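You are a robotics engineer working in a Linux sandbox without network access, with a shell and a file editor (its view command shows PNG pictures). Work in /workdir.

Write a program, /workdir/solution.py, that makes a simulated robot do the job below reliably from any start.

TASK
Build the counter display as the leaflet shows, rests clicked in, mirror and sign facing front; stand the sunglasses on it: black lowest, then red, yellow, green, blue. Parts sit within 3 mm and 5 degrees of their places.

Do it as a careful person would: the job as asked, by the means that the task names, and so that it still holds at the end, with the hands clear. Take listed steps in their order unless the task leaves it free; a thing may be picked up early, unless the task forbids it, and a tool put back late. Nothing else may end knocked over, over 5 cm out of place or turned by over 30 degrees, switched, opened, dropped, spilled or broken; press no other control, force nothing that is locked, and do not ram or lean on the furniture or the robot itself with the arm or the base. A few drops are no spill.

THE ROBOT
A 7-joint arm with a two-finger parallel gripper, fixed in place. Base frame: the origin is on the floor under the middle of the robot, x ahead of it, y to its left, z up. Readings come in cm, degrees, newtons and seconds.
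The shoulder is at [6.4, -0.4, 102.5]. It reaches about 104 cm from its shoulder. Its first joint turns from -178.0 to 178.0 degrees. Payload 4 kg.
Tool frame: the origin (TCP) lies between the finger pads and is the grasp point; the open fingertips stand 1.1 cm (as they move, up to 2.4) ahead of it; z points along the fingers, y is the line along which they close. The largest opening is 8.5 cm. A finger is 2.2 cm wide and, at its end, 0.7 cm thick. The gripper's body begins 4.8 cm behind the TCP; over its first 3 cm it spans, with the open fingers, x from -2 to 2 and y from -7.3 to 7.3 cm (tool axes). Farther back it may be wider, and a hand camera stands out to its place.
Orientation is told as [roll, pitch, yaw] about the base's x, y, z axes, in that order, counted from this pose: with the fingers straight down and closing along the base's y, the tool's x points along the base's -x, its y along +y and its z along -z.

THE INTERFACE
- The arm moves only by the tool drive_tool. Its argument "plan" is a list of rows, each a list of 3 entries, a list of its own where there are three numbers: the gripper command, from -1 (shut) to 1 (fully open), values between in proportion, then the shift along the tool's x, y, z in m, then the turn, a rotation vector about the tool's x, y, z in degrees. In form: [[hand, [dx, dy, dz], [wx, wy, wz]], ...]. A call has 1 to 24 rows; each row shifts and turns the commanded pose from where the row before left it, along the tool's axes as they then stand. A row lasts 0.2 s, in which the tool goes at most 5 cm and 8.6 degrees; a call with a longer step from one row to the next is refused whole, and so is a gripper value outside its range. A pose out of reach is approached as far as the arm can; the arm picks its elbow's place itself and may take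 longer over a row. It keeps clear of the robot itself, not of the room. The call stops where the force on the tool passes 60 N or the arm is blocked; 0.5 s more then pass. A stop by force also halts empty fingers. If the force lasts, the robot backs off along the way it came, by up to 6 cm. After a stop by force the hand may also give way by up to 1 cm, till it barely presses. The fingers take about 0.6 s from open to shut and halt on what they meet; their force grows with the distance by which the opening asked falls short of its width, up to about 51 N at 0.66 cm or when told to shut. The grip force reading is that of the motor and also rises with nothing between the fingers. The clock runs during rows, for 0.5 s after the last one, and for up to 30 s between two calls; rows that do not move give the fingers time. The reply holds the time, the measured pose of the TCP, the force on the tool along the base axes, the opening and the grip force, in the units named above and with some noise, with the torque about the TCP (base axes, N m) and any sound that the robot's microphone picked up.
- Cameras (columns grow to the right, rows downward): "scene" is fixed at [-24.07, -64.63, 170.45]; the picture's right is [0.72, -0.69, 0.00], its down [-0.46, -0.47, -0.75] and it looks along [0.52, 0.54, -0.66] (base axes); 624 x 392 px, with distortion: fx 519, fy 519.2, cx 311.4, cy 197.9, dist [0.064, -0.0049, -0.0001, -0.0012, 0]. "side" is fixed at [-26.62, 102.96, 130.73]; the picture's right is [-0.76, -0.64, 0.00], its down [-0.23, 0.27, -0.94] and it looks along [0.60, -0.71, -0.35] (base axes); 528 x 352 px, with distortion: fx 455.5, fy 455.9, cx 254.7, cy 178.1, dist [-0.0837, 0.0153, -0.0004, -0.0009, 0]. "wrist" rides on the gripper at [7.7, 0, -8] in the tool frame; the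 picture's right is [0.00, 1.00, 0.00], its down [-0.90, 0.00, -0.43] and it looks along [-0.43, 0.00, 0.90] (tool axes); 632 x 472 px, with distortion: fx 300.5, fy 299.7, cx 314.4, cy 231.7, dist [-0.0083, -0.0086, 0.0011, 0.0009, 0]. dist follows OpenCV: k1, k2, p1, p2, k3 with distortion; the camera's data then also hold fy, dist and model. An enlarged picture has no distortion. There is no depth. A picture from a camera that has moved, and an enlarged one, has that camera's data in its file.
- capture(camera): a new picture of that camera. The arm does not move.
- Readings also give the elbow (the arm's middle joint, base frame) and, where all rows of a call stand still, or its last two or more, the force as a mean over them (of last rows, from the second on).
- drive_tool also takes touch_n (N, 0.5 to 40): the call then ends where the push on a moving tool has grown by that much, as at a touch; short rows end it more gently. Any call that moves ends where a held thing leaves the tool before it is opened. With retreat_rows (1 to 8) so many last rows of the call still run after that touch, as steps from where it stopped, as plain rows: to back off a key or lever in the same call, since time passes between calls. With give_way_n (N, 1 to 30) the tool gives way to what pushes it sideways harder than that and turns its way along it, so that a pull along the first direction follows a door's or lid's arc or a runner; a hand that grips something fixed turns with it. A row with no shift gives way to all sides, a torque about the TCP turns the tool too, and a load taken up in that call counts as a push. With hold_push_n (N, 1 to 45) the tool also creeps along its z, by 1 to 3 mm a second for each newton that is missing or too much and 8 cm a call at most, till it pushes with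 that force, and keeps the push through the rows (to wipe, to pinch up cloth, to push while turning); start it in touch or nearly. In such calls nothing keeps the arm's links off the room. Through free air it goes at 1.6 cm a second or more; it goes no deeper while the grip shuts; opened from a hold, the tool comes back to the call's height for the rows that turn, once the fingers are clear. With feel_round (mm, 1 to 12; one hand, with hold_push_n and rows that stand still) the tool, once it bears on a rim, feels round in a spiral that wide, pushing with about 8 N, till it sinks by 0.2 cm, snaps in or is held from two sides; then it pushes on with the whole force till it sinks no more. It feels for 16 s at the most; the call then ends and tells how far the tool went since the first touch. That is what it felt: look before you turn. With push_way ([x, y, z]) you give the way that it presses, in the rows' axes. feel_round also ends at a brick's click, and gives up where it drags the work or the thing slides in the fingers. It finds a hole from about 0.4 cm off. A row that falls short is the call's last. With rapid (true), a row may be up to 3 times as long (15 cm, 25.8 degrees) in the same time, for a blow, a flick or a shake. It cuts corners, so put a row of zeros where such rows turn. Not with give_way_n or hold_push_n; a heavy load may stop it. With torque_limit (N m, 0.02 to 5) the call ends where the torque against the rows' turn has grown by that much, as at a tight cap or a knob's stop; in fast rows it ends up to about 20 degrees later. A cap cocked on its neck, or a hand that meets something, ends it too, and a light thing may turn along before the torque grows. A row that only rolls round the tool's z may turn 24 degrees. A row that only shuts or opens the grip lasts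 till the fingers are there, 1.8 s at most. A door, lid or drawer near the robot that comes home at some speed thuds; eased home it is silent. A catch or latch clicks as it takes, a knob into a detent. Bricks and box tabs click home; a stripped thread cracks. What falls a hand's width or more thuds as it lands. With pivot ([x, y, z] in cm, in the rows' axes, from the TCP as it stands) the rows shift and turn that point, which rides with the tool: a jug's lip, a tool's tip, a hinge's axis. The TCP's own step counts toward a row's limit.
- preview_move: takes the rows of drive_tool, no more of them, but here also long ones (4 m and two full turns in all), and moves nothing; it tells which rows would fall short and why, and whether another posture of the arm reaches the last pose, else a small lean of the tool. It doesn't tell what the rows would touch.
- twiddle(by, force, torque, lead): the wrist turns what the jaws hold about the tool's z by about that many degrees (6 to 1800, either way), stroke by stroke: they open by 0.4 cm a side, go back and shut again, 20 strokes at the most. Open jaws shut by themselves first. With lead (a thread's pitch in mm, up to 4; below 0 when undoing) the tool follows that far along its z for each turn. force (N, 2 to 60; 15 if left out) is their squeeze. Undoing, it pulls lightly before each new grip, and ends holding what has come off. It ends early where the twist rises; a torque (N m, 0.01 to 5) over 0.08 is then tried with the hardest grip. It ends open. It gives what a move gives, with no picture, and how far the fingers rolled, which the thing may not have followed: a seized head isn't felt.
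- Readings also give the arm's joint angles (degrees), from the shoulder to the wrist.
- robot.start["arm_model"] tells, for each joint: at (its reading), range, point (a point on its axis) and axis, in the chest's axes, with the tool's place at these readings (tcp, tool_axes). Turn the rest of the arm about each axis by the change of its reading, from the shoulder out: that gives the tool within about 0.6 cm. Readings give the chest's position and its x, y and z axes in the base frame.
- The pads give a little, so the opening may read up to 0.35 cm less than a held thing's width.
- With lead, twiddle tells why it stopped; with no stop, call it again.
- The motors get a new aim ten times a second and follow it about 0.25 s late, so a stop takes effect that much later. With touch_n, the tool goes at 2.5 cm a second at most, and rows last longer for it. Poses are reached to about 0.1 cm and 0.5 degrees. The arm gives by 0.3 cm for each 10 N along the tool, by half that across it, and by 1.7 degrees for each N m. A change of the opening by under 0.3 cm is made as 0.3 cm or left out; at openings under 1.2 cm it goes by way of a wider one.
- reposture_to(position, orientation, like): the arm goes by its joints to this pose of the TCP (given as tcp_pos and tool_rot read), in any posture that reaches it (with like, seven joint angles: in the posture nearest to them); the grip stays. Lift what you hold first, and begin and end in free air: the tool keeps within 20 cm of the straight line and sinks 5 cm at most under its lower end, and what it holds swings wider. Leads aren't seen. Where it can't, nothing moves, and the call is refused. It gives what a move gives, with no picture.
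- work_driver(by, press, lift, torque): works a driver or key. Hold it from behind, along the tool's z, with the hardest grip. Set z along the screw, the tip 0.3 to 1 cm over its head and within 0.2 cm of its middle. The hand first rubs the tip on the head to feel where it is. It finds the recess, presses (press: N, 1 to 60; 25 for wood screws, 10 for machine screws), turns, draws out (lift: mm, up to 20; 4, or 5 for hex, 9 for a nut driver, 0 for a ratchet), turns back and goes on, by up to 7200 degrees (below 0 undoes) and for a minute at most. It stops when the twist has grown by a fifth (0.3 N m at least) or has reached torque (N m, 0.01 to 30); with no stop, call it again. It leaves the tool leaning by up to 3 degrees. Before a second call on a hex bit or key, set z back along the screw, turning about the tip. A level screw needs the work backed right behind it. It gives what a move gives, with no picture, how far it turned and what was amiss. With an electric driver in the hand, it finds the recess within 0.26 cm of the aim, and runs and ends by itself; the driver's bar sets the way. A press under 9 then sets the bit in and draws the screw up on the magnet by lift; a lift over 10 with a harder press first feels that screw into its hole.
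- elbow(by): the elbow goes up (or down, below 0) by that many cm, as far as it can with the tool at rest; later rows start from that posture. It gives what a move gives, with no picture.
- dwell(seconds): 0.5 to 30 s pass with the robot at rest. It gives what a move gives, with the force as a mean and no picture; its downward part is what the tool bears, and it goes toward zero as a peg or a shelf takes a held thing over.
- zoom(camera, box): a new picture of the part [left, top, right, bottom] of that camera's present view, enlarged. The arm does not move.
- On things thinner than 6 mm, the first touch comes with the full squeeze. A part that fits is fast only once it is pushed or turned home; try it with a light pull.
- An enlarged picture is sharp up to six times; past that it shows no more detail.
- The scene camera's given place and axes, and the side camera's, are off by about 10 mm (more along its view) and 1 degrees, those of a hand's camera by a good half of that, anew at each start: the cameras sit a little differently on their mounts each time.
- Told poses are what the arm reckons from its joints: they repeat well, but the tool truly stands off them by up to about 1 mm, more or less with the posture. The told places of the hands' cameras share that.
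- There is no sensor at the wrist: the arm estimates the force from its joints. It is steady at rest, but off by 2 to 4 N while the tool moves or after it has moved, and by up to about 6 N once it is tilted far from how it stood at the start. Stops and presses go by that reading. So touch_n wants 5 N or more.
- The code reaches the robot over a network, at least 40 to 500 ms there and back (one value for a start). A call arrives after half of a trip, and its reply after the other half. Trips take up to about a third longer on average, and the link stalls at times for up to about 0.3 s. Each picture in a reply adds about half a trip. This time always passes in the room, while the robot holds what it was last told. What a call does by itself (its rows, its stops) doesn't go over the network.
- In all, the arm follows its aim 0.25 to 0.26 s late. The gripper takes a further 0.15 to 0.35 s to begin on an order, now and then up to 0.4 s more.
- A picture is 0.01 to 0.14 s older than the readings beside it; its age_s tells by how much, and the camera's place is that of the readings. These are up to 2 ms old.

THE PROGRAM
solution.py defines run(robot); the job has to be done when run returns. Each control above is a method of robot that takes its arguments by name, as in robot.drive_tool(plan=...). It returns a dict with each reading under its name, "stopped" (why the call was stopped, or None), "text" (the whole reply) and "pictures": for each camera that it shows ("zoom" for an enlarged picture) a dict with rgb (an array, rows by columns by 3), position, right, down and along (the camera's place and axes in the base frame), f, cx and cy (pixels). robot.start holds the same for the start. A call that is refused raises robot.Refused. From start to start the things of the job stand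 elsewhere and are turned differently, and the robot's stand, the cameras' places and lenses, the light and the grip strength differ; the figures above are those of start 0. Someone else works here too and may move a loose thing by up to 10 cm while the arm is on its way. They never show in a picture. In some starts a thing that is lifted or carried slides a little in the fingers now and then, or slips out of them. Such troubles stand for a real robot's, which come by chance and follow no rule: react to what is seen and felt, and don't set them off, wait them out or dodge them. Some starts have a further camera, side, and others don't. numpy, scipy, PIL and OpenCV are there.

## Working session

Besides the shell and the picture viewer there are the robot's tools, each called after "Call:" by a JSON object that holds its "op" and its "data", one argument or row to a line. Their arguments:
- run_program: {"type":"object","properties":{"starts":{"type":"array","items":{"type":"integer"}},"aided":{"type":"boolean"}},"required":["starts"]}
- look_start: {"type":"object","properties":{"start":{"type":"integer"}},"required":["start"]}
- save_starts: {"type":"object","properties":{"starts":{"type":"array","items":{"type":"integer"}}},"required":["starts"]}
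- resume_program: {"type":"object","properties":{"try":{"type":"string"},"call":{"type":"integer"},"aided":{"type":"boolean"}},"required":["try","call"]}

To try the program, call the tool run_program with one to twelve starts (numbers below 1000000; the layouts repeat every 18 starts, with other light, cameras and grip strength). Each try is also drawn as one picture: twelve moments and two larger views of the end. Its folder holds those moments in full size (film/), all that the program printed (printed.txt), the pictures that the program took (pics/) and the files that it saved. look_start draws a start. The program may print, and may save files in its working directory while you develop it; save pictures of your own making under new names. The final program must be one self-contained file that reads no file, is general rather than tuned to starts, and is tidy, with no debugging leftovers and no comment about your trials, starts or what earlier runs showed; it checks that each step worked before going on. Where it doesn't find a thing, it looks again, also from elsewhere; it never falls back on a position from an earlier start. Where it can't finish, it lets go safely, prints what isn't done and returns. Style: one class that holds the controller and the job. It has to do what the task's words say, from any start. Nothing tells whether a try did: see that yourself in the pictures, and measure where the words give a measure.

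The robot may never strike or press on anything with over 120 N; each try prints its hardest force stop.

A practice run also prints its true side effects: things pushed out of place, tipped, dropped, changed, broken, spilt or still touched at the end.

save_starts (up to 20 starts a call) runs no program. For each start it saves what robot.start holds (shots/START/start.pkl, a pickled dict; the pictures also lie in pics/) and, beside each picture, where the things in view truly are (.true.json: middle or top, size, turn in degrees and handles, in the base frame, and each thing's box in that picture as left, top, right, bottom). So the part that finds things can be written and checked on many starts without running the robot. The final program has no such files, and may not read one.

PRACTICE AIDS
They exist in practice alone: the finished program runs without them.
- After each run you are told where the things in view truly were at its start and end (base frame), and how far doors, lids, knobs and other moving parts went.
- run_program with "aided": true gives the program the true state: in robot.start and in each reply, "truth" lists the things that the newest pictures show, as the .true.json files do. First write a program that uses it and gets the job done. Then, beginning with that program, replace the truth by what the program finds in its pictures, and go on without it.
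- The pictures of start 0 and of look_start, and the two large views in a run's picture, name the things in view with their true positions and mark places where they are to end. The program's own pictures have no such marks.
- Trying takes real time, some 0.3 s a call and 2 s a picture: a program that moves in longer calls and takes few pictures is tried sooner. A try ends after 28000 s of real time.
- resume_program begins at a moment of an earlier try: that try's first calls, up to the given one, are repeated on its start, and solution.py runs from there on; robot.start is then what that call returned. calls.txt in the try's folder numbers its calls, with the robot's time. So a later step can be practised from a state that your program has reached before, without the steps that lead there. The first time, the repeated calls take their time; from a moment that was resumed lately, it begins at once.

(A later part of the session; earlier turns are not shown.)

```bash
cd /workdir && cat src/b_parts.py
```

```text
# ---------------------------------------------------------------------------- the kit

STEP_RUN, STEP_RISE = 4.8, 2.8
BASE_HEIGHT = 1.6
GLASSES_ORDER = ("black", "red", "yellow", "green", "blue")

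# Ranges of brightness, redness and yellowness (see tones), counted from those of the tray.
TINTS = {"wood": [(-1.3, 0.7, -0.06, 0.12, -0.13, 0.35)],
         "teak": [(-1.3, 0.5, 0.04, 0.3, -0.2, 0.5)],
         "white": [(-0.8, 1.5, -0.1, 0.1, -0.55, -0.12)], "bright white": [(-0.1, 1.5, -0.1, 0.1, -0.55, -0.1)],
         "white and teal": [(-1.5, 1.5, -2, 0.1, -0.7, -0.12)], "teal": [(-2.5, 1, -3, -0.11, -0.9, -0.1)],
         "black": [(-4, -0.15, -0.14, 0.12, -0.55, -0.15), (-4, -1.15, -0.14, 0.12, -0.55, 0.05)],
         "smoked": [(-4, -0.15, -0.14, 0.12, -0.55, -0.15), (-4, -0.75, -0.14, 0.08, -0.55, 0.12)],
         "red": [(-2, 1, 0.3, 4, -0.7, 0.3)], "yellow": [(-1.5, 1, -1.5, -0.1, 0.45, 4)],
         "green": [(-2, 1, -4, -0.25, -0.35, 0.42)], "blue": [(-2, 1, -0.6, 0.25, -4, -0.52)]}


def chain(points):
    points = np.array(points, float)
    return np.stack([points[:-1], points[1:]], 1)


def rectangle(x0, x1, y0, y1, z):
    return chain([(x0, y0, z), (x1, y0, z), (x1, y1, z), (x0, y1, z), (x0, y0, z)])


def box_edges(x0, x1, y0, y1, z0, z1):
    uprights = [((x, y, z0), (x, y, z1)) for x in (x0, x1) for y in (y0, y1)]
    return np.concatenate([rectangle(x0, x1, y0, y1, z0), rectangle(x0, x1, y0, y1, z1), uprights])


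def plate_edges(outline, axis, half):
    """The edges of a plate with this outline, whose thickness runs along the given axis."""
    faces = [np.insert(np.array(outline, float), axis, depth, axis=1) for depth in (-half, half)]
    return np.concatenate([chain(face) for face in faces] + [np.stack(faces, 1)])


def mirrored(outline):
    """A closed outline from its half at positive y."""
    return outline + [(-y, z) for y, z in outline[::-1]] + outline[:1]


def centre_of(shape):
    return np.average(shape.solids[:, :3, 3], 0, np.abs(np.linalg.det(shape.solids)))


def model(tint, solids, edges, body=None, pivot=None, spine=None):
    """A shape. Its edges have its tint; its body may look different. Turned over about its pivot,
    it looks much the same; its most striking line runs through the spine along y."""
    shape = Record(solids=boxes(*solids), edges=np.concatenate(edges), tint=TINTS[tint], body=TINTS[body or tint])
    return altered(shape, pivot=pivot or centre_of(shape), spine=spine or centre_of(shape))


def base_model():
    rim = [np.array([((-13.9, y, z), (13.9, y, z)), ((x, -8.9, z), (x, 8.9, z))])
           for x, y in ((-14.5, -9.5), (14.5, 9.5)) for z in (0, -BASE_HEIGHT)]
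    slots = [rectangle(-8.66, 11.66, y - 0.44, y + 0.44, 0) for y in (-8.2, 8.2)]
    slots.append(rectangle(-13.69, -13.11, -7.18, 7.18, 0))
    return model("black", [(-14.5, 14.5, -9.5, 9.5, -BASE_HEIGHT, 0)], rim + slots)


def side_model():
    outline, solids = [(-9.4, 0), (-9.4, 1.1), (-13, 1.1)], [(-9.4, 10.6, -0.3, 0.3, 0, 1.2)]
    for step in range(5):
        x, z = -13 + STEP_RUN * step, 2.7 + STEP_RISE * step
        outline += [(x, z), (x + 1.6, z), (x + 1.6, z + 0.85), (x + 1.72, z + 0.97),
                    (x + 3.08, z + 0.97), (x + 3.2, z + 0.85), (x + 3.2, z), (x + STEP_RUN, z)]
        solids += [(x, 13, -0.3, 0.3, 1.1, z), (x + 1.6, x + 3.2, -0.3, 0.3, z - 0.1, z + 0.85)]
    outline += [(11, 18.6), (11.82, 18.6), (11.82, 16.2), (12.18, 16.2), (12.18, 18.6),
                (13, 18.6), (13, 1.1), (10.6, 1.1), (10.6, 0), (-9.4, 0)]
    solids.append((11, 13, -0.3, 0.3, 1.1, 18.6))
    return model("white", solids, [plate_edges(outline, 1, 0.3)], "bright white")


def shelf_model():
    board, lip = (-1.5, 1.5, -9.5, 9.5, 0, 0.9), (-1.5, -1.24, -7, 7, 0.9, 1.5)
    holes = [rectangle(-0.83, 0.83, y - 0.35, y + 0.35, z) for y in (-8.2, 8.2) for z in (0, 0.9)]
    holes.append(rectangle(-0.6, 0.4, -0.45, 0.45, 0.9))
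    return model("teak", [board, lip], [box_edges(*board), rectangle(*lip[:4], 1.5)] + holes)


def rest_model():
    pieces = [(0.7, 1, -1.4, 1.4, 0, 4.2), (-1, 0.7, -0.6, 0.6, 0, 1.9),
              (-0.48, 0.48, -0.4, 0.4, -0.7, 0)]
    rounding = np.tile((0.018, -0.018), 3)
    return model("black", pieces, [box_edges(*piece + rounding) for piece in pieces], pivot=(0.85, 0, 2.1))


def sign_model():
    plate = (-0.15, 0.15, -7, 7, 0, 3.4)
    return model("white and teal", [plate], [box_edges(*plate)])


def mirror_model():
    outline = mirrored([(7.82, 0), (7.82, 1.4), (8.58, 1.4), (8.58, 0), (9.5, 0), (9.5, 10.2),
                        (9.27, 10.77), (8.7, 11)])
    return model("black", [(-0.15, 0.15, -9.5, 9.5, 0, 11)], [plate_edges(outline, 0, 0.15)])


def glasses_model():
    outline = np.array(mirrored([
        (0, 3.5), (0.62, 3.35), (0.9, 2.2), (1.33, 0.85), (1.85, 0.26), (2.7, 0.03), (4.2, 0),
        (5.45, 0.2), (6.0, 0.62), (6.3, 1.55), (6.45, 3.45), (6.8, 3.45), (6.8, 4.25),
        (6.4, 4.25), (6.1, 4.6), (5.1, 4.8), (3.3, 4.82), (1.5, 4.77), (0.9, 4.6), (0.65, 4.2),
        (0, 4.2)]))
    frame = plate_edges(outline, 0, 0.2)
    frame[..., 0] += 0.0135 * frame[..., 1] ** 2 - 0.35
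    lenses = [(-0.5, -0.15, 1.1 * s, 3.8 * s, 0.2, 4.7) for s in (-1, 1)]
    lenses += [(-0.2, 0.15, 3.8 * s, 6.1 * s, 0.4, 4.6) for s in (-1, 1)]
    temples = [plate_edges([(x, y), (x + 0.22, y), (tip + 0.22, -0.37 * y), (tip, -0.37 * y), (x, y)], 2, 0.32)
               + (0, 0, 3.88) for x, y, tip in ((0.5, 6.7, 0.42), (0.58, -6.7, 0.76))]
    pieces = lenses + [(0.52, 0.9, -6.6, 6.6, 3.58, 4.18)]
    return model("black", pieces, [frame] + temples, "smoked", spine=(0.2, 0, 4.1))


def tray_model():
    """The tray that the kit comes on, with its holders; the origin is under the base."""
    holders = [(-13.2, 12, y - 1.1, y + 1.1, 0, 1.15) for y in (-13.7, 13.7)]
    holders += [(13.4, 15.6, 20, 36, 0, 1.0), (13.4, 15.6, -39, -18, 0, 2.2)]
    sockets = []
    for x in range(-15, 10, 6):
        holders += [(x - 1.4, x + 1.4, -39.5, -36.5, 0, 0.9),
                    (x + 1.03, x + 1.3, -26.6, -23.8, 0, 4.2),
                    (x - 0.7, x + 1.03, -25.75, -24.65, 0, 1.8),
                    (x - 1.0, x - 0.75, -31.2, -19.2, 0, 0.6)]
        sockets.append(rectangle(x - 0.55, x + 0.55, -38.48, -37.52, 0.9))
    pieces = holders + [(-17.5, 16.5, -40.4, 40.4, -0.9, 0)]
    return model("wood", pieces, [box_edges(*piece) for piece in pieces] + sockets)


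def moved(shape, pose):
    """The shape as seen from a frame in which it has this pose."""
    return Record(solids=pose @ shape.solids, edges=apply(pose, shape.edges), tint=shape.tint)


BASE_SEAT = shift(0, 0, BASE_HEIGHT)
BASE, TRAY = moved(base_model(), BASE_SEAT), tray_model()

# The table, the leaflet that leans behind the tray, and the neighbouring work, in the tray's frame.
SURROUNDINGS = np.concatenate([
    boxes((-20.5, 40, -50, 50, -10, -0.9), (-21, 40, 45, 120, -10, 12), (-40, 40, -120, -52, -10, 30)),
    shift(17.1) @ turn("y", 14.6) @ boxes((0, 3, -5, 90, -1, 30))])


def stances_of(shape):
    """The poses in which a shape lies steadily on a level top, its centre over the origin."""
    points, centre, poses = shape.edges.reshape(-1, 3), centre_of(shape), []
    for *normal, offset in ConvexHull(points).equations:
        pose = spin(Rotation.align_vectors([(0, 0, -1)], [normal])[0].as_rotvec()) @ shift(*-centre)
        height = -offset - centre @ normal
        x, y, z = apply(pose, points).T
        foot = cv2.convexHull(np.float32([x, y]).T[z < 0.02 - height])
        steady = cv2.pointPolygonTest(foot, (0, 0), True) > 0.12 * height
        if steady and all(pose[2, :3] @ other[2, :3] < 0.97 for other in poses):
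            poses.append(shift(0, 0, height) @ pose)
    return poses


def grips(closing, width, point, depth, leans, cost=0.0, spread=1.6, stance=np.eye(4)):
    """Grips that close along an axis of the part, as it lies in a stance. The fingers come opened
    wider by spread, lean about that axis, end at some depth past the point, feel on by sink, and
    open by play to let go. A final grip is fit for setting the part into the display."""
    choices = []
    for lean, heading in itertools.product(leans, (0, 180) if closing == "y" else (90, 270)):
        frame = inverse(stance) @ shift(*point) @ turn(closing, lean) @ turn("z", heading) @ DOWN
        pose = frame @ shift(0, 0, depth - tip_ahead(width))
        choices.append(Record(width=width, spread=spread, play=min(spread, 0.85), cost=cost + abs(lean) / 12,
                              final=True, sink=0, contact=apply(frame, (0, 0, depth / 2)), pose=pose))
    return choices


def changed(choices, **values):
    return [altered(grip, **values) for grip in choices]


def interim(choices):
    """Marks grips as fit for shifting a part on the tray, and hardly for setting it in."""
    return changed(choices, final=False)


def corner(lean):
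    """How far the lower corner of a leaning fingertip stands below its middle."""
    return 1.1 * abs(np.sin(np.radians(lean)))


def across(shape, stance, places, leans):
    """Grips from above across a long part that lies in a stance."""
    x, _, z = apply(stance, shape.edges.reshape(-1, 3)).T
    tips = max(z.max() - 1.6, min(z.max() / 5, 0.15))
    low, high = x[z > tips].min(), x[z > tips].max()
    return [grip for y, lean in itertools.product(places, leans) for spread, cost in ((1.6, 0), (0.7, 3))
            for grip in grips("x", high - low, ((low + high) / 2, y, tips + corner(lean)), 0, [lean],
                              cost + y ** 2 / 12, spread, stance)]


def endwise(width, point, leans, cost, spread=2):
    """Grips on a part's front and back from either end; their leans count from the level upward."""
    x, y, z = point
    return [grip for side in (-1, 1) for grip in grips("x", width, (x, -side * z, y), 1.5, np.multiply(side, leans),
                                                       cost, spread, turn("x", 90 * side))]


def watched(choices, ends):
    """Makes those grips dearer in which the hand's camera sees neither of the part's ends."""
    for grip in choices:
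        x, _, z = apply(inverse(grip.pose), ends).T
        bearing = np.degrees(np.arctan2(7.7 - x, z + 8))
        grip.cost += 0 if ((bearing > -8) & (bearing < 29)).any() else 4
    return choices


def side_grips(_):
    """By its faces or, where it has fallen flat, by its back edge and a step, its post or a tab."""
    faces = [grip for grip in grips("y", 0.6, (3.8, 0, 11.1), 3, (0, -10, -20), spread=2) if grip.pose[0, 0] < 0]
    spots = ((9.6, 12.6, 6.8, (0, 15, 28), 0), (12, 17, 2, (0, 15, 28), 4),
             (3.8, 12.3, 1.6, [0], 8), (-1, 9.5, 1.6, [0], 9))
    edges = [grip for x, z, width, leans, cost in spots for lean in leans for face in (-1, 1)
             for grip in grips("x", width, (x, -face * z, corner(lean) - 0.2), 0, [face * lean],
                               cost, 1.0, turn("x", 90 * face))]
    return faces + interim(edges)


def shelf_grips(shape):
    board = across(shape, np.eye(4), (0, -2.5, 2.5, -5, 5, -8.2, 8.2), range(-40, 41, 10))
    others = [grip for y in (0, -2.5, 2.5, -5, 5) for lean in (0, -10, 10)
              for grip in grips("x", 0.26, (-1.37, y, 0.98 + corner(lean)), 0, [lean], 7 + abs(y) / 2)]
    for stance in stances_of(shape):
        if stance[2, 2] < 0.5:
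            others += across(shape, stance, (0, -5, 5), (0, -20, 20))
    others += endwise(3.0, (0, 9.5, 0.85), (0, 20, 40), 3, 1.6)
    return watched(board + interim(others), [(0, -8.2, 0.9), (0, 8.2, 0.9)])


def rest_grips(_):
    block = [grip for lean, z in ((0, 0.85), (-10, 0.95), (-20, 1.08), (-32, 1.25), (-45, 1.25),
                                  (-58, 1.0), (-72, 0.95), (-90, 0.95))
             for grip in grips("y", 1.2, (0.3 - 1.1 * np.cos(np.radians(lean)), 0, z), 0, [lean])]
    edges = grips("y", 2.8, (0.85, 0, 2.3), 0.9, (0, -20, 20, 35, 45, 55, 70, 90), 3)
    edges += [grip for lean in (35, 45, 55, 65, 78, 90, 105, 120) for z in (0.7, 1.4, 2.1, 2.8)
              for spread, cost in ((1.6, 5), (0.8, 8))
              for grip in grips("y", 2.8, (0.1 + 1.1 * abs(np.cos(np.radians(lean))), 0, z), 0, [lean], cost, spread)]
    faces = grips("x", 0.3, (0.85, 0, 3.4), 0.6, (0, -30, 30, -45, 45, -60, 60, -90, 90), 5)
    return block[:8] + interim(block[8:] + edges + faces)


def plate_grips(half, height, places, depth=1.5, leans=range(-48, 49, 12), cost=0):
    return watched([grip for y in places
                    for grip in grips("x", 0.3, (0, y, height), depth, leans, cost + abs(y) / 4, 2)],
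                   [(0, -half, height), (0, half, height)])


def sign_grips(shape):
    """By its top edge, which a shallow grip wedges less in the holder, or, where it has fallen, by
    an end or by its thin edges. For those the fingertips sink till they touch the ground."""
    places = (0, -2.5, 2.5, -5, 5)
    top = plate_grips(7, 3.4, places) + plate_grips(7, 3.4, places, 0.8, range(-30, 31, 6), 3.8)
    lying = [grip for stance in stances_of(shape) for grip in across(shape, stance, (0, -4, 4), range(-30, 31, 10))]
    ends = endwise(0.3, (0, 6.9, 3.4), (40, 50, 60), 3)
    return top + interim(changed(lying, sink=0.35) + ends)


def mirror_grips(_):
    """By its top edge or, where it has fallen, by an end."""
    ends = [grip for z in (4, 6.5, 9) for grip in endwise(0.3, (0, 9.5, z), (0, 20, 40), 3)]
    return plate_grips(9.5, 11, (0, -3, 3, -5.5, 5.5, -7.8, 7.8)) + interim(ends)


def glasses_grips(shape):
    """Across the frame and the folded temples or, where there is little room, on the rim alone."""
    choices = changed([grip for y in (-3.6, 3.6) for grip in grips("x", 1.3, (0.25, y, 4.8), 2.1, (0, -10, 10))],
                      play=1.6)
    for y, (spread, cost) in itertools.product((-3.0, 3.0), ((1.6, 8), (0.85, 12))):
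        choices += grips("x", 0.4, (-0.23, y, 4.8), 0.55, [0], cost, spread, about((-0.23, y, 0), turn("z", 1.4 * y)))
    lying = [grip for stance in stances_of(shape) for grip in across(shape, stance, (-3.6, 3.6), (0, -15, 15, -30, 30))]
    return choices + interim(lying + endwise(1.05, (0.28, 6.3, 4.3), (25, 35, 45), 3))


def varied(choices, shape, random, count=1500):
    """Grips for tight places: like some of the given ones, but leaning otherwise, shifted along the
    part and less wide open."""
    def gaps(grip, opening, pieces):
        return clearance((grip.pose @ hand_boxes(opening))[pieces, None], shape.solids)

    result = []
    for grip in random.choice(choices, count):
        lean, aside, back = random.uniform((-20, -0.8, 0), (20, 0.8, 0.6))
        pose = about(grip.contact, spin(np.radians(lean) * grip.pose[:3, 1])) @ grip.pose @ shift(aside, 0, -back)
        grip = altered(grip, pose=pose, spread=0.7, play=0.7, cost=grip.cost + 4, final=False)
        if gaps(grip, grip.width + 0.5, slice(None)).min() > 0 and gaps(grip, grip.width - 0.8, [0, 2]).max() < -0.2:
            result.append(grip)
    return result


def kind(shape, grips_of, entry, caught, lift, homes=(), play=0, nose=0, sure=0.15,
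         pick_tilts=(0,), place_tilts=(0,), slants=(0,), slack=(0.05, 0.05, 0.03, 0.2, 0.2, 0.3)):
    """What there is to know of one kind of part.

    entry, caught: the heights over its seat at which it meets the seat, and is safely in it.
    lift: how far it is drawn up from where it was taken.
    homes: its places in the tray's holders.
    play: how far it tilts in its holder; nose: the height of the point that enters its seat first.
    sure: how well its edges of every direction have to show in a picture, compared with their mean.
    pick_tilts, place_tilts: the tilts toward the robot at which it may be taken and set in.
    slants: the tilts of the hand against it at which it may be taken when it has fallen.
    slack: how far it can move in its seat.
    """
    return Record(**locals(), grips=grips_of(shape), stances=stances_of(shape))


ROW = range(-15, 10, 6)
KINDS = {
    "side": kind(side_model(), side_grips, entry=1.1, caught=0.8, lift=2.0,
                 homes=[shift(-0.2, y, 0.1) for y in (13.7, -13.7)], slack=(0.1, 0.05, 0.03, 0.7, 0.1, 0.2)),
    "shelf": kind(shelf_model(), shelf_grips, entry=1.0, caught=0.75, lift=1.6, sure=0.58),
    "rest": kind(rest_model(), rest_grips, entry=0.7, caught=0.38, lift=1.6, sure=0.58,
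                 homes=[shift(x, -38, 0.9) for x in ROW]),
    "sign": kind(sign_model(), sign_grips, entry=1.1, caught=0.85, lift=1.8, homes=[shift(14.5, 28, 0.1)],
                 play=2, pick_tilts=(0, 3, 6, 7.5, 9, 11), slack=(0.05, 0.15, 0.03, 0.2, 2, 0.3)),
    "mirror": kind(mirror_model(), mirror_grips, entry=3.8, caught=0.9, lift=2.8, homes=[shift(14.5, -28.5, 0.1)],
                   play=2, nose=1.4, pick_tilts=(0, 2, 4), place_tilts=(0, 2, 4, 6, 8, 10, 13, 15, 17, 19),
                   slants=(0, -12, 12, -18, 18, -25, 25), slack=(0.05, 0.1, 0.03, 0.2, 1, 0.3)),
    "glasses": kind(glasses_model(), glasses_grips, entry=1.9, caught=0.4, lift=2.6, play=6,
                    homes=[shift(x - 0.3, -25.2, 0) @ turn("y", 4) for x in ROW], pick_tilts=(2, 6, 11),
                    place_tilts=(3, 5, 7), slack=(0.15, 0.3, 0.05, 0.5, 3, 1.5))}

# Places at the tray's front from which a lying part's end reaches past the table's edge.
LEDGES = [shift(-16.2, y, 0) @ turn("z", 90 + slant) for y in (24, 33) for slant in (-40, -20, 20, 40)]

# The places to fill, in the leaflet's order.
PLACES = ([("side", 0), ("side", 1)] + [(name, step) for name in ("shelf", "rest") for step in range(5)]
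          + [("sign", 0), ("mirror", 0)] + [("glasses", step) for step in range(5)])
```

```bash
cd /workdir && cat devhook.py && cat runs/071_start99/moves.txt | tail -30
```

```text
import pickle, time, traceback, warnings
warnings.simplefilter("ignore")
np.set_printoptions(precision=2,suppress=True,linewidth=170)
def S(f): return '%.2f/%.2f'%(f.support,f.weakest)
def P6(T): return '[%.2f %.2f %.2f | %.1f %.1f %.1f]'%(*T[:3,3],*Rotation.from_matrix(T[:3,:3]).as_euler('xyz',degrees=True))
LOG=open('log.txt','w'); CALLS=open('moves.txt','w')
def log(*a): print(*a,file=LOG,flush=True)
_fit=fit; LAST=[]
def fit(*a,**k):
    r=_fit(*a,**k); LAST.append(r); del LAST[:-40]; return r
_best=best_of; BEST=[0]
def best_of(F): BEST[0]=_best(F); return BEST[0]
class Spy:
    def __init__(s,robot): s.r=robot; s.truth=robot.start.get('truth') or []; s.n=0
    def __getattr__(s,k):
        f=getattr(s.r,k)
        if k in('start','Refused'): return f
        def g(**a):
            s.n+=1; r=f(**a)
            if k!='zoom': print(s.n,k[:6],len(a.get('plan',[])),*[x for x in a if x!='plan'],'t%.1f'%r['t'],r['tcp_pos'],r['tool_rot'],'F',r['force'],'w',r['width'],(r.get('stopped') or '')[:50],file=CALLS,flush=True)
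            if k=='zoom' and a['camera']=='wrist': s.truth=r.get('truth') or []
            return r
        return g
class Dev(DisplayBuilder):
    n=0; notes=[]
    def __init__(s,robot): super().__init__(Spy(robot))
    def rel(s,T): return P6(inverse(s.tray.pose)@T)
    def note(s,*a): Dev.notes.append(' '.join(map(str,a))+' t%.0f'%s.last['t'])
    def tr(s,p):
        if p.pose is None: return ''
        e=p.shape.edges.reshape(-1,3); c=apply(s.pose_of(p),(e.min(0)+e.max(0))/2)
        T=[t for t in s.robot.truth if p.name in t['name'] and (p.colour or '') in t['name']]
        if not T: return ''
        t=min(T,key=lambda t:np.linalg.norm(t['centre']-c))
        if p.name=='rest' and np.linalg.norm(t['centre']-c)>2: return ''
        return 'TRUE%s y%.0f t%d'%((t['centre']-c).round(2),t['yaw'],t['tilt'])
    def state(s): return dict(tray=s.tray.pose,base=s.base.pose,room=s.room,opening=s.opening,tool=s.tool,width=s.width,cams={c.name:(c.mount,c.wood) for c in [s.wrist,*s.cameras.values()]},
        parts=[(p.name,p.colour,None if p.pose is None else s.pose_of(p),p.place,p is s.held) for p in s.parts],clicked=[p.clicked for p in s.parts])
    def look(s,*a,**k):
        v=super().look(*a,**k); w=v.camera is s.wrist; Dev.n+=w
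        pickle.dump(dict(rgb=v.rgb,told=v.told,f=v.f,centre=v.centre,robot=v.robot,name=v.camera.name,truth=s.robot.truth,call=s.robot.n,**s.state()),open('v%03d%s.pkl'%(Dev.n,'' if w else v.camera.name),'wb'))
        if w: log('   v%d t%.0f c%d'%(Dev.n,s.last['t'],s.robot.n),'q',s.joints.round().astype(int),'w',s.width)
        return v
    def read(s,r):
        super().read(r); s.last=r
        if (r.get('stopped') and 'as was asked' not in r['stopped']) or s.fell_short or 'heard' in r.get('text',''): log('   ! t%.1f'%r['t'],r['tcp_pos'],r['force'],'w',r['width'],[l[:75] for l in r['text'].split('\n') if l.startswith(('stopp','out','heard','fel'))])
        if 'left the tool' in (r.get('stopped') or '') and getattr(s,'held',None): s.note('SLIP',s.held.name)
        if 'thud' in r.get('text',''): s.note('thud')
    def set_up_camera(s,c):
        r=super().set_up_camera(c); log('camera',c.name,r,'%.2f %d'%(LAST[-1].support,LAST[-1].count),P6(c.mount),c.wood); return r
    def steadied(s,v,play,*a):
        p=v.pose; r=super().steadied(v,play,*a)
        if play[0]<.5: log('   far',v.camera.name,'%.2f %d'%(r.support,r.count),(inverse(p)@v.pose)[:3,3])
        return r
    def survey(s):
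        r=super().survey(); log('tray',P6(s.tray.pose),'base',s.rel(s.base.pose),'mount',P6(s.wrist.mount),'wood',s.wrist.wood,r); return r
    def take_stock(s,views,*a):
        old=[p.pose for p in s.parts]; super().take_stock(views,*a); r=all(p.pose is not None for p in s.parts); log('STOCK',r,len(views),'v%d'%Dev.n)
        for p,o in zip(s.parts,old):
            if p.place is None and (o is None or p.pose is None or max(np.divide(difference(o,p.pose),(.6,5)))>1): log('  stock',p.name,p.colour or '',None if p.pose is None else s.rel(p.pose),s.tr(p))
        if not r: s.note('lost',*[p.name for p in s.parts if p.pose is None])
        return r
    def choose(s,place):
        t=time.time(); m=super().choose(place); pickle.dump(dict(call=s.robot.n,**s.state()),open('s_%.0f.pkl'%s.last['t'],'wb'))
        if m: log('MOVE t%.0f c%d'%(s.last['t'],s.robot.n),*place,'from',s.rel(m.part.pose),'grip',m.grip.width,m.grip.contact,'dir',m.grip.pose[:3,2],'cam',m.grip.pose[:3,0].round(),'tilts',m.pick_tilt,m.place_tilt,'cost %.1f'%m.cost,'' if m.place else 'stage '+s.rel(m.stage))
        else: log('NO MOVE',place); s.note('nomove',*place)
        return m
    def refit(s,*a):
        s.rf=super().refit(*a); return s.rf
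    def recognise(s,views,part,poses,*a,**k):
        s.rf=None; r=super().recognise(views,part,poses,*a,**k)
        if len(poses)==1 and (len(views)<3 or not r): log('   seen' if len(views)<3 else '  stock not',part.name,r,S(s.rf),s.rf.count,P6(inverse(poses[0])@s.rf.pose),s.tr(part))
        return r
    def pick(s,m):
        r=super().pick(m); log('   picked',r,'w',s.width,'F',s.force)
        if not r: s.note('nopick',m.part.name)
        return r
    def track_held(s,v):
        a=s.held.pose; del LAST[:]; r=super().track_held(v); log('   held',r,S(LAST[0]),S(LAST[1]),LAST[0].count,'HUNT '+S(BEST[0]) if len(LAST)>2 else '',P6(inverse(a)@s.held.pose),s.tr(s.held)); return r
    def track_group(s,V,members):
        a=members[0].pose; r=super().track_group(V,members); f=LAST[-1]
        log('   disp' if members[0] is s.base else '   TRAY',r,'%.2f %d'%(f.support,f.count),P6(inverse(a)@members[0].pose)); return r
    def search(s,V,missing):
        M=list(missing); close=M[0].hunch is not None; t=time.time(); super().search(V,missing)
        for p in M: log('  search',p.name,p.colour or '','close' if close else '','v%d'%Dev.n,'%.0fs'%(time.time()-t),None if p.pose is None else s.rel(p.pose),s.tr(p),'' if p.hunch is None else 'hunch'+s.rel(p.hunch))
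    def drag(s,p):
        w=s.way_out(p); n=s.robot.n; r=super().drag(p); log('DRAG',p.name,r,w,'calls',n,s.robot.n); s.note('drag',p.name,r); return r
    def reconsider(s,V,p):
        a=p.pose; super().reconsider(V,p); log('  reconsider',p.name,s.rel(a),None if p.pose is None else s.rel(p.pose))
    def lower(s,m,*a):
        r,f=super().lower(m,*a); log('   lowered left %.2f'%s.height_left(m),'F',s.force-f,'lat',(s.tool-s.carry_pose(m,0))[:2,3])
        if not r: s.note('retry',m.part.name)
        return r,f
    def thread(s,m):
        r,f=super().thread(m); log('   threaded',r,'left %.2f'%s.height_left(m),'F',s.force-f,'lat',(s.tool-s.carry_pose(m,0))[:2,3])
        if not r: s.note('retry',m.part.name)
        return r,f
    def wipe(s,way,steps,e):
        n=s.robot.n; r=super().wipe(way,steps,e); log('   wipe','xy'[int(abs(way[1])>.5)],r,'calls',n,s.robot.n); return r
    def press(s,free,limit):
        z=s.tool[2,3]; r=super().press(free,limit); log('   press',r,'F',s.force-free,'dz %.2f'%(s.tool[2,3]-z))
        if not r: s.note('noclick')
        return r
    def seated(s,place,views,*a):
        r=super().seated(place,views,*a); f=BEST[0]
        log('   seated',r,S(f),f.count,P6(inverse(s.seat(place))@f.pose),s.tr(s.built[place]))
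        if not r: s.note('unseated',*place,r)
        return r
DisplayBuilder=Dev; _run=run
def run(robot):
    t=time.time()
    if 'arm_model' in robot.start: pickle.dump(robot.start,open('start.pkl','wb'))
    try: _run(robot)
    except Exception: log(traceback.format_exc()); print(traceback.format_exc()[-300:])
    print('notes'," | ".join(Dev.notes[:40]),'real %.0f'%(time.time()-t))
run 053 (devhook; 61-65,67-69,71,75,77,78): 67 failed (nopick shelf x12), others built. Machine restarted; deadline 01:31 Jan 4
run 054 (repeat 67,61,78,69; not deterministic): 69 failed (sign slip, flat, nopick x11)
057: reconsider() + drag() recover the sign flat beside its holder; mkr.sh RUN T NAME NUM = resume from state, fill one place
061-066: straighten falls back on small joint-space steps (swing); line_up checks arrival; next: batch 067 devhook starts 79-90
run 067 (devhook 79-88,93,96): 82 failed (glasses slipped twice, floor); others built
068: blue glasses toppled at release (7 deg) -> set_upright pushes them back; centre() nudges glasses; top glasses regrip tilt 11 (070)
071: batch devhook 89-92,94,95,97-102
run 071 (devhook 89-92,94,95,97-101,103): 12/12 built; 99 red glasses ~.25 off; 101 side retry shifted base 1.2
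587 drive_ 2 t896.2 [64.46, 8.89, 92.42] [-2.4, 1.0, 90.9] F [-1.5, -2.4, -0.3] w 2.88 
588 drive_ 8 touch_n t899.2 [64.21, 8.98, 97.45] [-2.4, 1.0, 90.9] F [-2.6, -2.9, 0.3] w 2.88 
592 drive_ 3 t904.4 [64.75, 8.75, 98.1] [-0.8, 0.0, 89.6] F [-1.9, -2.9, -0.9] w 2.88 
594 drive_ 8 touch_n t907.7 [64.79, 8.64, 92.59] [-1.5, 0.0, 90.1] F [-1.2, -1.7, 0.8] w 2.88 
595 drive_ 2 t909.5 [64.8, 8.64, 92.61] [-1.5, 0.0, 90.1] F [-1.3, -1.7, 0.8] w 1.33 
596 drive_ 2 t910.6 [64.84, 8.81, 92.59] [-1.5, 0.0, 90.1] F [-1.8, -1.6, 1.3] w 1.33 
597 drive_ 2 t912.2 [64.84, 8.81, 92.59] [-1.5, 0.0, 90.1] F [-1.7, -1.6, 1.4] w 2.94 
598 drive_ 8 touch_n t915.2 [64.73, 8.79, 97.66] [-1.6, 0.0, 90.1] F [-0.8, -1.8, 0.0] w 2.94 
602 drive_ 11 t922.0 [57.39, -9.85, 86.93] [2.5, -0.1, 86.2] F [-0.7, -1.6, 0.3] w 1.95 
604 drive_ 8 touch_n t925.4 [57.18, -9.79, 81.51] [0.6, -0.4, 85.2] F [-1.2, -1.3, 0.6] w 1.95 
605 drive_ 2 t926.4 [57.19, -9.76, 81.53] [1.0, -0.1, 85.7] F [-1.5, -2.4, 0.5] w 1.95 
606 drive_ 2 t927.5 [57.18, -9.77, 81.53] [0.6, -0.4, 85.7] F [-0.4, -2.5, 0.7] w 1.95 
607 drive_ 2 t928.9 [57.18, -9.77, 81.52] [0.6, -0.4, 85.2] F [-0.5, -2.8, 0.2] w 0.43 
608 drive_ 3 touch_n t930.1 [57.14, -9.76, 82.15] [0.6, -0.4, 85.2] F [-1.1, -1.6, 0.3] w 0.43 
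609 drive_ 5 touch_n t931.8 [57.18, -9.78, 84.19] [0.6, -0.4, 85.2] F [-2.3, -1.4, -0.8] w 0.43 
610 drive_ 14 t935.2 [68.6, 15.39, 100.96] [-6.9, -1.0, 85.8] F [-0.4, -0.5, -0.3] w 0.43 
614 drive_ 3 t939.8 [68.26, 15.32, 99.33] [-7.0, -1.2, 87.5] F [-1.2, -2.7, 0.4] w 0.43 
618 drive_ 2 touch_n t944.1 [68.38, 15.4, 99.22] [-5.7, -1.8, 87.4] F [-1.2, -4.0, 0.0] w 0.43 
619 drive_ 2 t945.2 [68.38, 15.39, 99.22] [-6.1, -1.4, 87.5] F [-1.7, -3.5, -0.5] w 0.43 
620 drive_ 10 touch_n t947.8 [68.3, 15.38, 96.85] [-6.5, -1.4, 87.9] F [-1.2, -1.9, 4.6] w 0.43 
621 drive_ 2 t948.8 [68.3, 15.38, 96.87] [-6.5, -1.5, 88.0] F [-0.4, -2.0, 3.5] w 0.43 
622 drive_ 2 t949.9 [68.29, 15.38, 96.88] [-6.5, -1.7, 88.0] F [0.0, -2.0, 1.5] w 0.43 
623 drive_ 2 t951.1 [68.29, 15.38, 96.88] [-6.4, -1.7, 88.0] F [-0.4, -2.3, 0.4] w 1.27 
624 drive_ 11 touch_n t954.0 [68.91, 15.32, 96.88] [-11.4, -2.0, 88.0] F [-1.2, -2.7, -0.5] w 1.27 
625 drive_ 5 t955.6 [68.55, 15.41, 99.1] [-11.4, -2.0, 88.0] F [-1.8, -1.8, 0.0] w 1.27 
626 drive_ 8 touch_n t958.6 [67.6, 15.23, 104.09] [-11.4, -2.0, 88.0] F [-1.8, -2.3, -0.7] w 1.27 
630 drive_ 8 t964.4 [58.1, 5.1, 113.75] [-4.9, -22.1, 89.8] F [0.4, -0.6, -0.3] w 1.27 
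632 drive_ 7 t966.7 [50.13, 15.57, 112.56] [-22.2, 0.0, 89.9] F [-1.6, -2.2, 0.5] w 1.27 
634 drive_ 7 t969.1 [55.72, 25.63, 110.98] [-9.7, 22.2, 90.3] F [-1.9, -2.9, 1.5] w 1.27 
639 drive_ 7 t979.0 [52.44, 12.4, 114.81] [-0.3, 0.1, 92.2] F [-0.8, -2.6, 0.8] w 1.27 
```

```bash
cd /workdir && grep -n "MOVE.*glasses" -A22 runs/071_start99/log.txt | cut -c1-200 | sed -n 1,110p
```

```text
372:MOVE t715 c464 glasses 0 from [2.75 -25.15 0.02 | -0.0 4.1 0.7] grip 1.3 [ 0.25 -3.6   3.75] dir [ 0.  0. -1.] cam [-0. -1.  0.] tilts 2 3 cost 0.0 
373-   v81 t721 c466 q [-12  51   9  64  -7  68 -69] w 2.88
374-   seen glasses True 0.62/0.23 470 [-0.01 0.10 0.00 | 0.1 -0.4 -1.1] 
375-   picked True w 1.27 F [-1.2 -0.9  0.6]
376-   v82 t733 c473 q [ 16  28   6 103  -3  46 -98] w 1.27
377-   disp True 0.34 1046 [0.07 0.01 0.03 | 0.0 0.0 0.1]
378-   far scene 0.65 2261 [-0.11 -0.1  -0.1 ]
379-   far side 0.67 1909 [-0.05 -0.02 -0.1 ]
380-   held True 0.54/0.37 0.57/0.38 523  [0.14 0.04 0.05 | 0.5 -0.6 0.1] 
381-   v83 t737 c477 q [ 17  29   7 104  -3  44 -99] w 1.27
382-   disp True 0.67 717 [-0.02 -0.02 0.01 | 0.0 0.0 -0.0]
383-   far scene 0.65 2032 [-0.09 -0.11 -0.09]
384-   far side 0.67 1858 [-0.03 -0.04 -0.08]
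385-   held True 0.53/0.37 0.52/0.34 581  [0.03 0.06 0.03 | 0.5 -0.3 -0.2] 
386-   lowered left -0.01 F [-0.4  0.   1.4] lat [-0.   -0.01]
387-   v84 t749 c486 q [  16   28    6  101   -2   50 -100] w 2.88
388-   disp True 0.65 1029 [0.01 0.01 -0.01 | 0.0 0.0 -0.0]
389-   far scene 0.67 1980 [-0.1  -0.1  -0.07]
390-   far side 0.67 1928 [-0.04 -0.03 -0.09]
391-   seated True 0.55/0.42 725 [0.07 -0.21 -0.01 | -0.4 0.9 -0.3] 
392-   v85 t752 c490 q [ 14  28   5  99  -3  52 -98] w 2.88
393-   seen glasses True 0.60/0.36 467 [0.03 0.00 0.02 | 0.1 -0.5 0.0] 
394-   v86 t764 c498 q [ 15  28   6 100  -3  51 -99] w 2.88
--
399:MOVE t764 c500 glasses 1 from [-15.31 -25.09 -0.02 | 0.1 4.4 -0.3] grip 1.3 [ 0.25 -3.6   3.75] dir [ 0.  0. -1.] cam [-0. -1.  0.] tilts 2 3 cost 0.0 
400-   v87 t769 c502 q [-16  31   9 104  -5  48 -64] w 2.88
401-   seen glasses True 0.66/0.31 468 [0.06 0.04 0.03 | 0.1 -0.8 -0.0] 
402-   picked True w 1.33 F [-0.4 -2.4 -0.1]
403-   v88 t781 c509 q [ 15  31   6  91  -4  55 -97] w 1.33
404-   disp True 0.36 1489 [-0.00 0.01 -0.03 | 0.0 0.0 -0.0]
405-   far scene 0.63 2555 [-0.09 -0.08 -0.05]
406-   far side 0.67 1933 [-0.03 -0.   -0.06]
407-   held True 0.55/0.40 0.57/0.42 532  [0.19 0.08 0.09 | 1.1 -0.4 -1.3] 
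408-   v89 t785 c513 q [ 16  32   7  92  -2  53 -97] w 1.33
409-   disp True 0.62 1085 [-0.00 -0.05 0.01 | 0.0 0.0 -0.1]
410-   far scene 0.63 2492 [-0.07 -0.11 -0.03]
411-   far side 0.66 1937 [ 0.   -0.01 -0.05]
412-   held True 0.58/0.41 0.59/0.38 592  [-0.05 0.01 0.03 | 0.2 0.5 0.1] 
413-   lowered left -0.01 F [-1.1 -1.9  5.6] lat [ 0.01 -0.  ]
414-   v90 t796 c521 q [ 15  30   6  91  -2  56 -98] w 2.88
415-   disp True 0.63 1384 [-0.01 0.04 -0.01 | 0.0 0.0 0.0]
416-   far scene 0.64 2463 [-0.08 -0.1  -0.07]
417-   far side 0.66 1977 [-0.02  0.   -0.06]
418-   seated True 0.62/0.46 731 [0.13 -0.17 0.00 | -0.1 -0.1 -0.2] 
419-   v91 t799 c525 q [ 14  30   6  89  -3  59 -98] w 2.88
420-   seen glasses True 0.66/0.39 470 [0.06 -0.03 0.02 | 0.1 -0.9 0.0] 
421-   v92 t812 c533 q [ 14  30   6  91  -3  56 -97] w 2.88
--
426:MOVE t812 c535 glasses 2 from [8.67 -25.27 -0.00 | 0.1 4.0 0.3] grip 1.3 [ 0.25 -3.6   3.75] dir [ 0.  0. -1.] cam [-0. -1.  0.] tilts 2 3 cost 0.0 
427-   v93 t817 c537 q [-12  60   7  44  -5  79 -73] w 2.88
428-   seen glasses True 0.63/0.28 467 [0.11 0.21 0.02 | 0.1 -0.9 -0.8] 
429-   picked True w 1.27 F [-0.9 -1.3 -0.4]
430-   v94 t828 c543 q [ 13  35   6  78  -3  65 -97] w 1.27
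431-   disp True 0.32 1891 [-0.01 0.00 0.00 | 0.0 0.0 0.0]
432-   far scene 0.63 2481 [-0.08 -0.1   0.01]
433-   far side 0.67 1726 [-0.03 -0.02 -0.03]
434-   held True 0.56/0.43 0.58/0.41 521  [0.15 0.08 0.08 | 0.9 -0.1 0.1] 
435-   v95 t833 c547 q [ 14  36   6  80  -3  62 -98] w 1.27
436-   disp True 0.20 1522 [-0.00 -0.01 0.01 | 0.0 0.0 -0.0]
437-   far scene 0.64 2438 [-0.06 -0.12  0.02]
438-   far side 0.66 1737 [-0.01 -0.06 -0.01]
439-   held True 0.55/0.40 0.56/0.40 571  [0.01 0.05 0.05 | 0.4 0.0 -0.1] 
440-   lowered left 0.01 F [-1.2  1.1  0.6] lat [-0.06 -0.01]
441-   v96 t846 c555 q [ 14  34   6  78  -3  65 -97] w 2.88
442-   disp True 0.27 1837 [-0.01 -0.00 -0.01 | 0.0 0.0 0.0]
443-   far scene 0.65 2556 [-0.05 -0.11  0.01]
444-   far side 0.67 1815 [-0.   -0.04 -0.02]
445-   seated True 0.64/0.47 737 [0.09 -0.19 0.02 | -0.2 0.6 -0.4] 
446-   v97 t851 c559 q [ 12  37   6  72  -4  72 -97] w 2.88
447-   seen glasses True 0.64/0.32 468 [0.04 -0.03 0.02 | 0.1 -0.8 0.0] 
448-   v98 t862 c565 q [ 13  36   7  74  -4  70 -96] w 2.88
--
453:MOVE t862 c567 glasses 3 from [-9.32 -25.13 -0.02 | 0.1 5.0 -0.2] grip 1.3 [ 0.25 -3.6   3.75] dir [ 0.  0. -1.] cam [-0. -1.  0.] tilts 2 3 cost 0.0 
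454-   v99 t869 c569 q [-14  38   8  91  -5  55 -66] w 2.88
455-   seen glasses True 0.68/0.31 469 [0.00 0.02 0.02 | 0.1 -0.6 -0.2] 
456-   picked True w 1.27 F [-1.2 -1.   0.1]
457-   v100 t881 c576 q [ 12  40   7  64  -4  74 -96] w 1.27
458-   disp True 0.35 1915 [-0.02 0.01 -0.00 | 0.0 0.0 0.1]
459-   far scene 0.64 1858 [-0.05 -0.09  0.07]
460-   far side 0.67 1340 [ 0.   -0.05  0.01]
461-   held True 0.60/0.46 0.62/0.46 530  [0.20 0.04 0.05 | 0.4 -0.5 -0.9] 
462-   v101 t886 c580 q [ 12  41   7  64  -4  72 -95] w 1.27
463-   disp True 0.25 1592 [0.01 -0.04 0.02 | 0.0 0.0 0.0]
464-   far scene 0.64 1882 [-0.03 -0.13  0.07]
465-   far side 0.66 1372 [ 0.02 -0.05  0.01]
466-   held True 0.56/0.40 0.59/0.41 586  [-0.01 0.03 0.06 | 0.5 0.2 -0.0] 
467-   lowered left -0.04 F [-0.6 -0.7  4.1] lat [-0.02 -0.01]
468-   v102 t899 c589 q [ 13  40   8  62  -4  76 -95] w 2.88
469-   disp True 0.27 1871 [0.00 0.04 -0.00 | 0.0 0.0 0.0]
470-   far scene 0.65 2070 [-0.06 -0.12  0.02]
471-   far side 0.66 1510 [-0.   -0.05  0.  ]
472-   seated True 0.63/0.49 748 [0.08 -0.16 0.03 | -0.2 0.7 -0.2] 
473-   v103 t904 c593 q [ 12  42   8  58  -5  80 -96] w 2.88
474-   seen glasses True 0.65/0.37 468 [0.06 -0.01 0.01 | 0.0 -1.0 0.2] 
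475-   v104 t915 c599 q [ 11  41   6  60  -4  78 -96] w 2.94
--
480:MOVE t915 c601 glasses 4 from [-3.29 -25.17 0.02 | 0.3 4.3 0.4] grip 0.4 [-0.23  3.    4.52] dir [ 0.  0. -1.] cam [-0. -1.  0.] tilts 2 7 cost 10.4 
481-   v105 t922 c603 q [ -6  40   9  82  -6  60 -78] w 1.95
482-   seen glasses True 0.67/0.18 433 [0.10 0.06 0.03 | 0.1 -1.5 -0.7] 
483-   picked True w 0.43 F [-2.3 -1.4 -0.8]
484-   v106 t935 c611 q [  17   44    7   48   -4   81 -106] w 0.43
485-   disp True 0.28 2027 [-0.01 -0.02 0.00 | 0.0 0.0 0.0]
486-   far scene 0.67 1438 [-0.04 -0.12  0.04]
487-   far side 0.64 1092 [ 0.03 -0.05  0.01]
488-   held True 0.63/0.43 0.64/0.42 576  [0.03 -0.16 0.06 | -0.9 -0.2 -1.5] 
489-   v107 t940 c615 q [  17   44    7   52   -4   78 -104] w 0.43
490-   disp True 0.20 2037 [-0.00 0.02 0.01 | 0.0 0.0 0.0]
491-   far scene 0.67 1465 [-0.06 -0.11  0.03]
492-   far side 0.64 1096 [-0.01 -0.07  0.02]
493-   held True 0.60/0.35 0.59/0.36 619  [0.04 0.01 0.03 | -0.1 -0.7 -0.2] 
```

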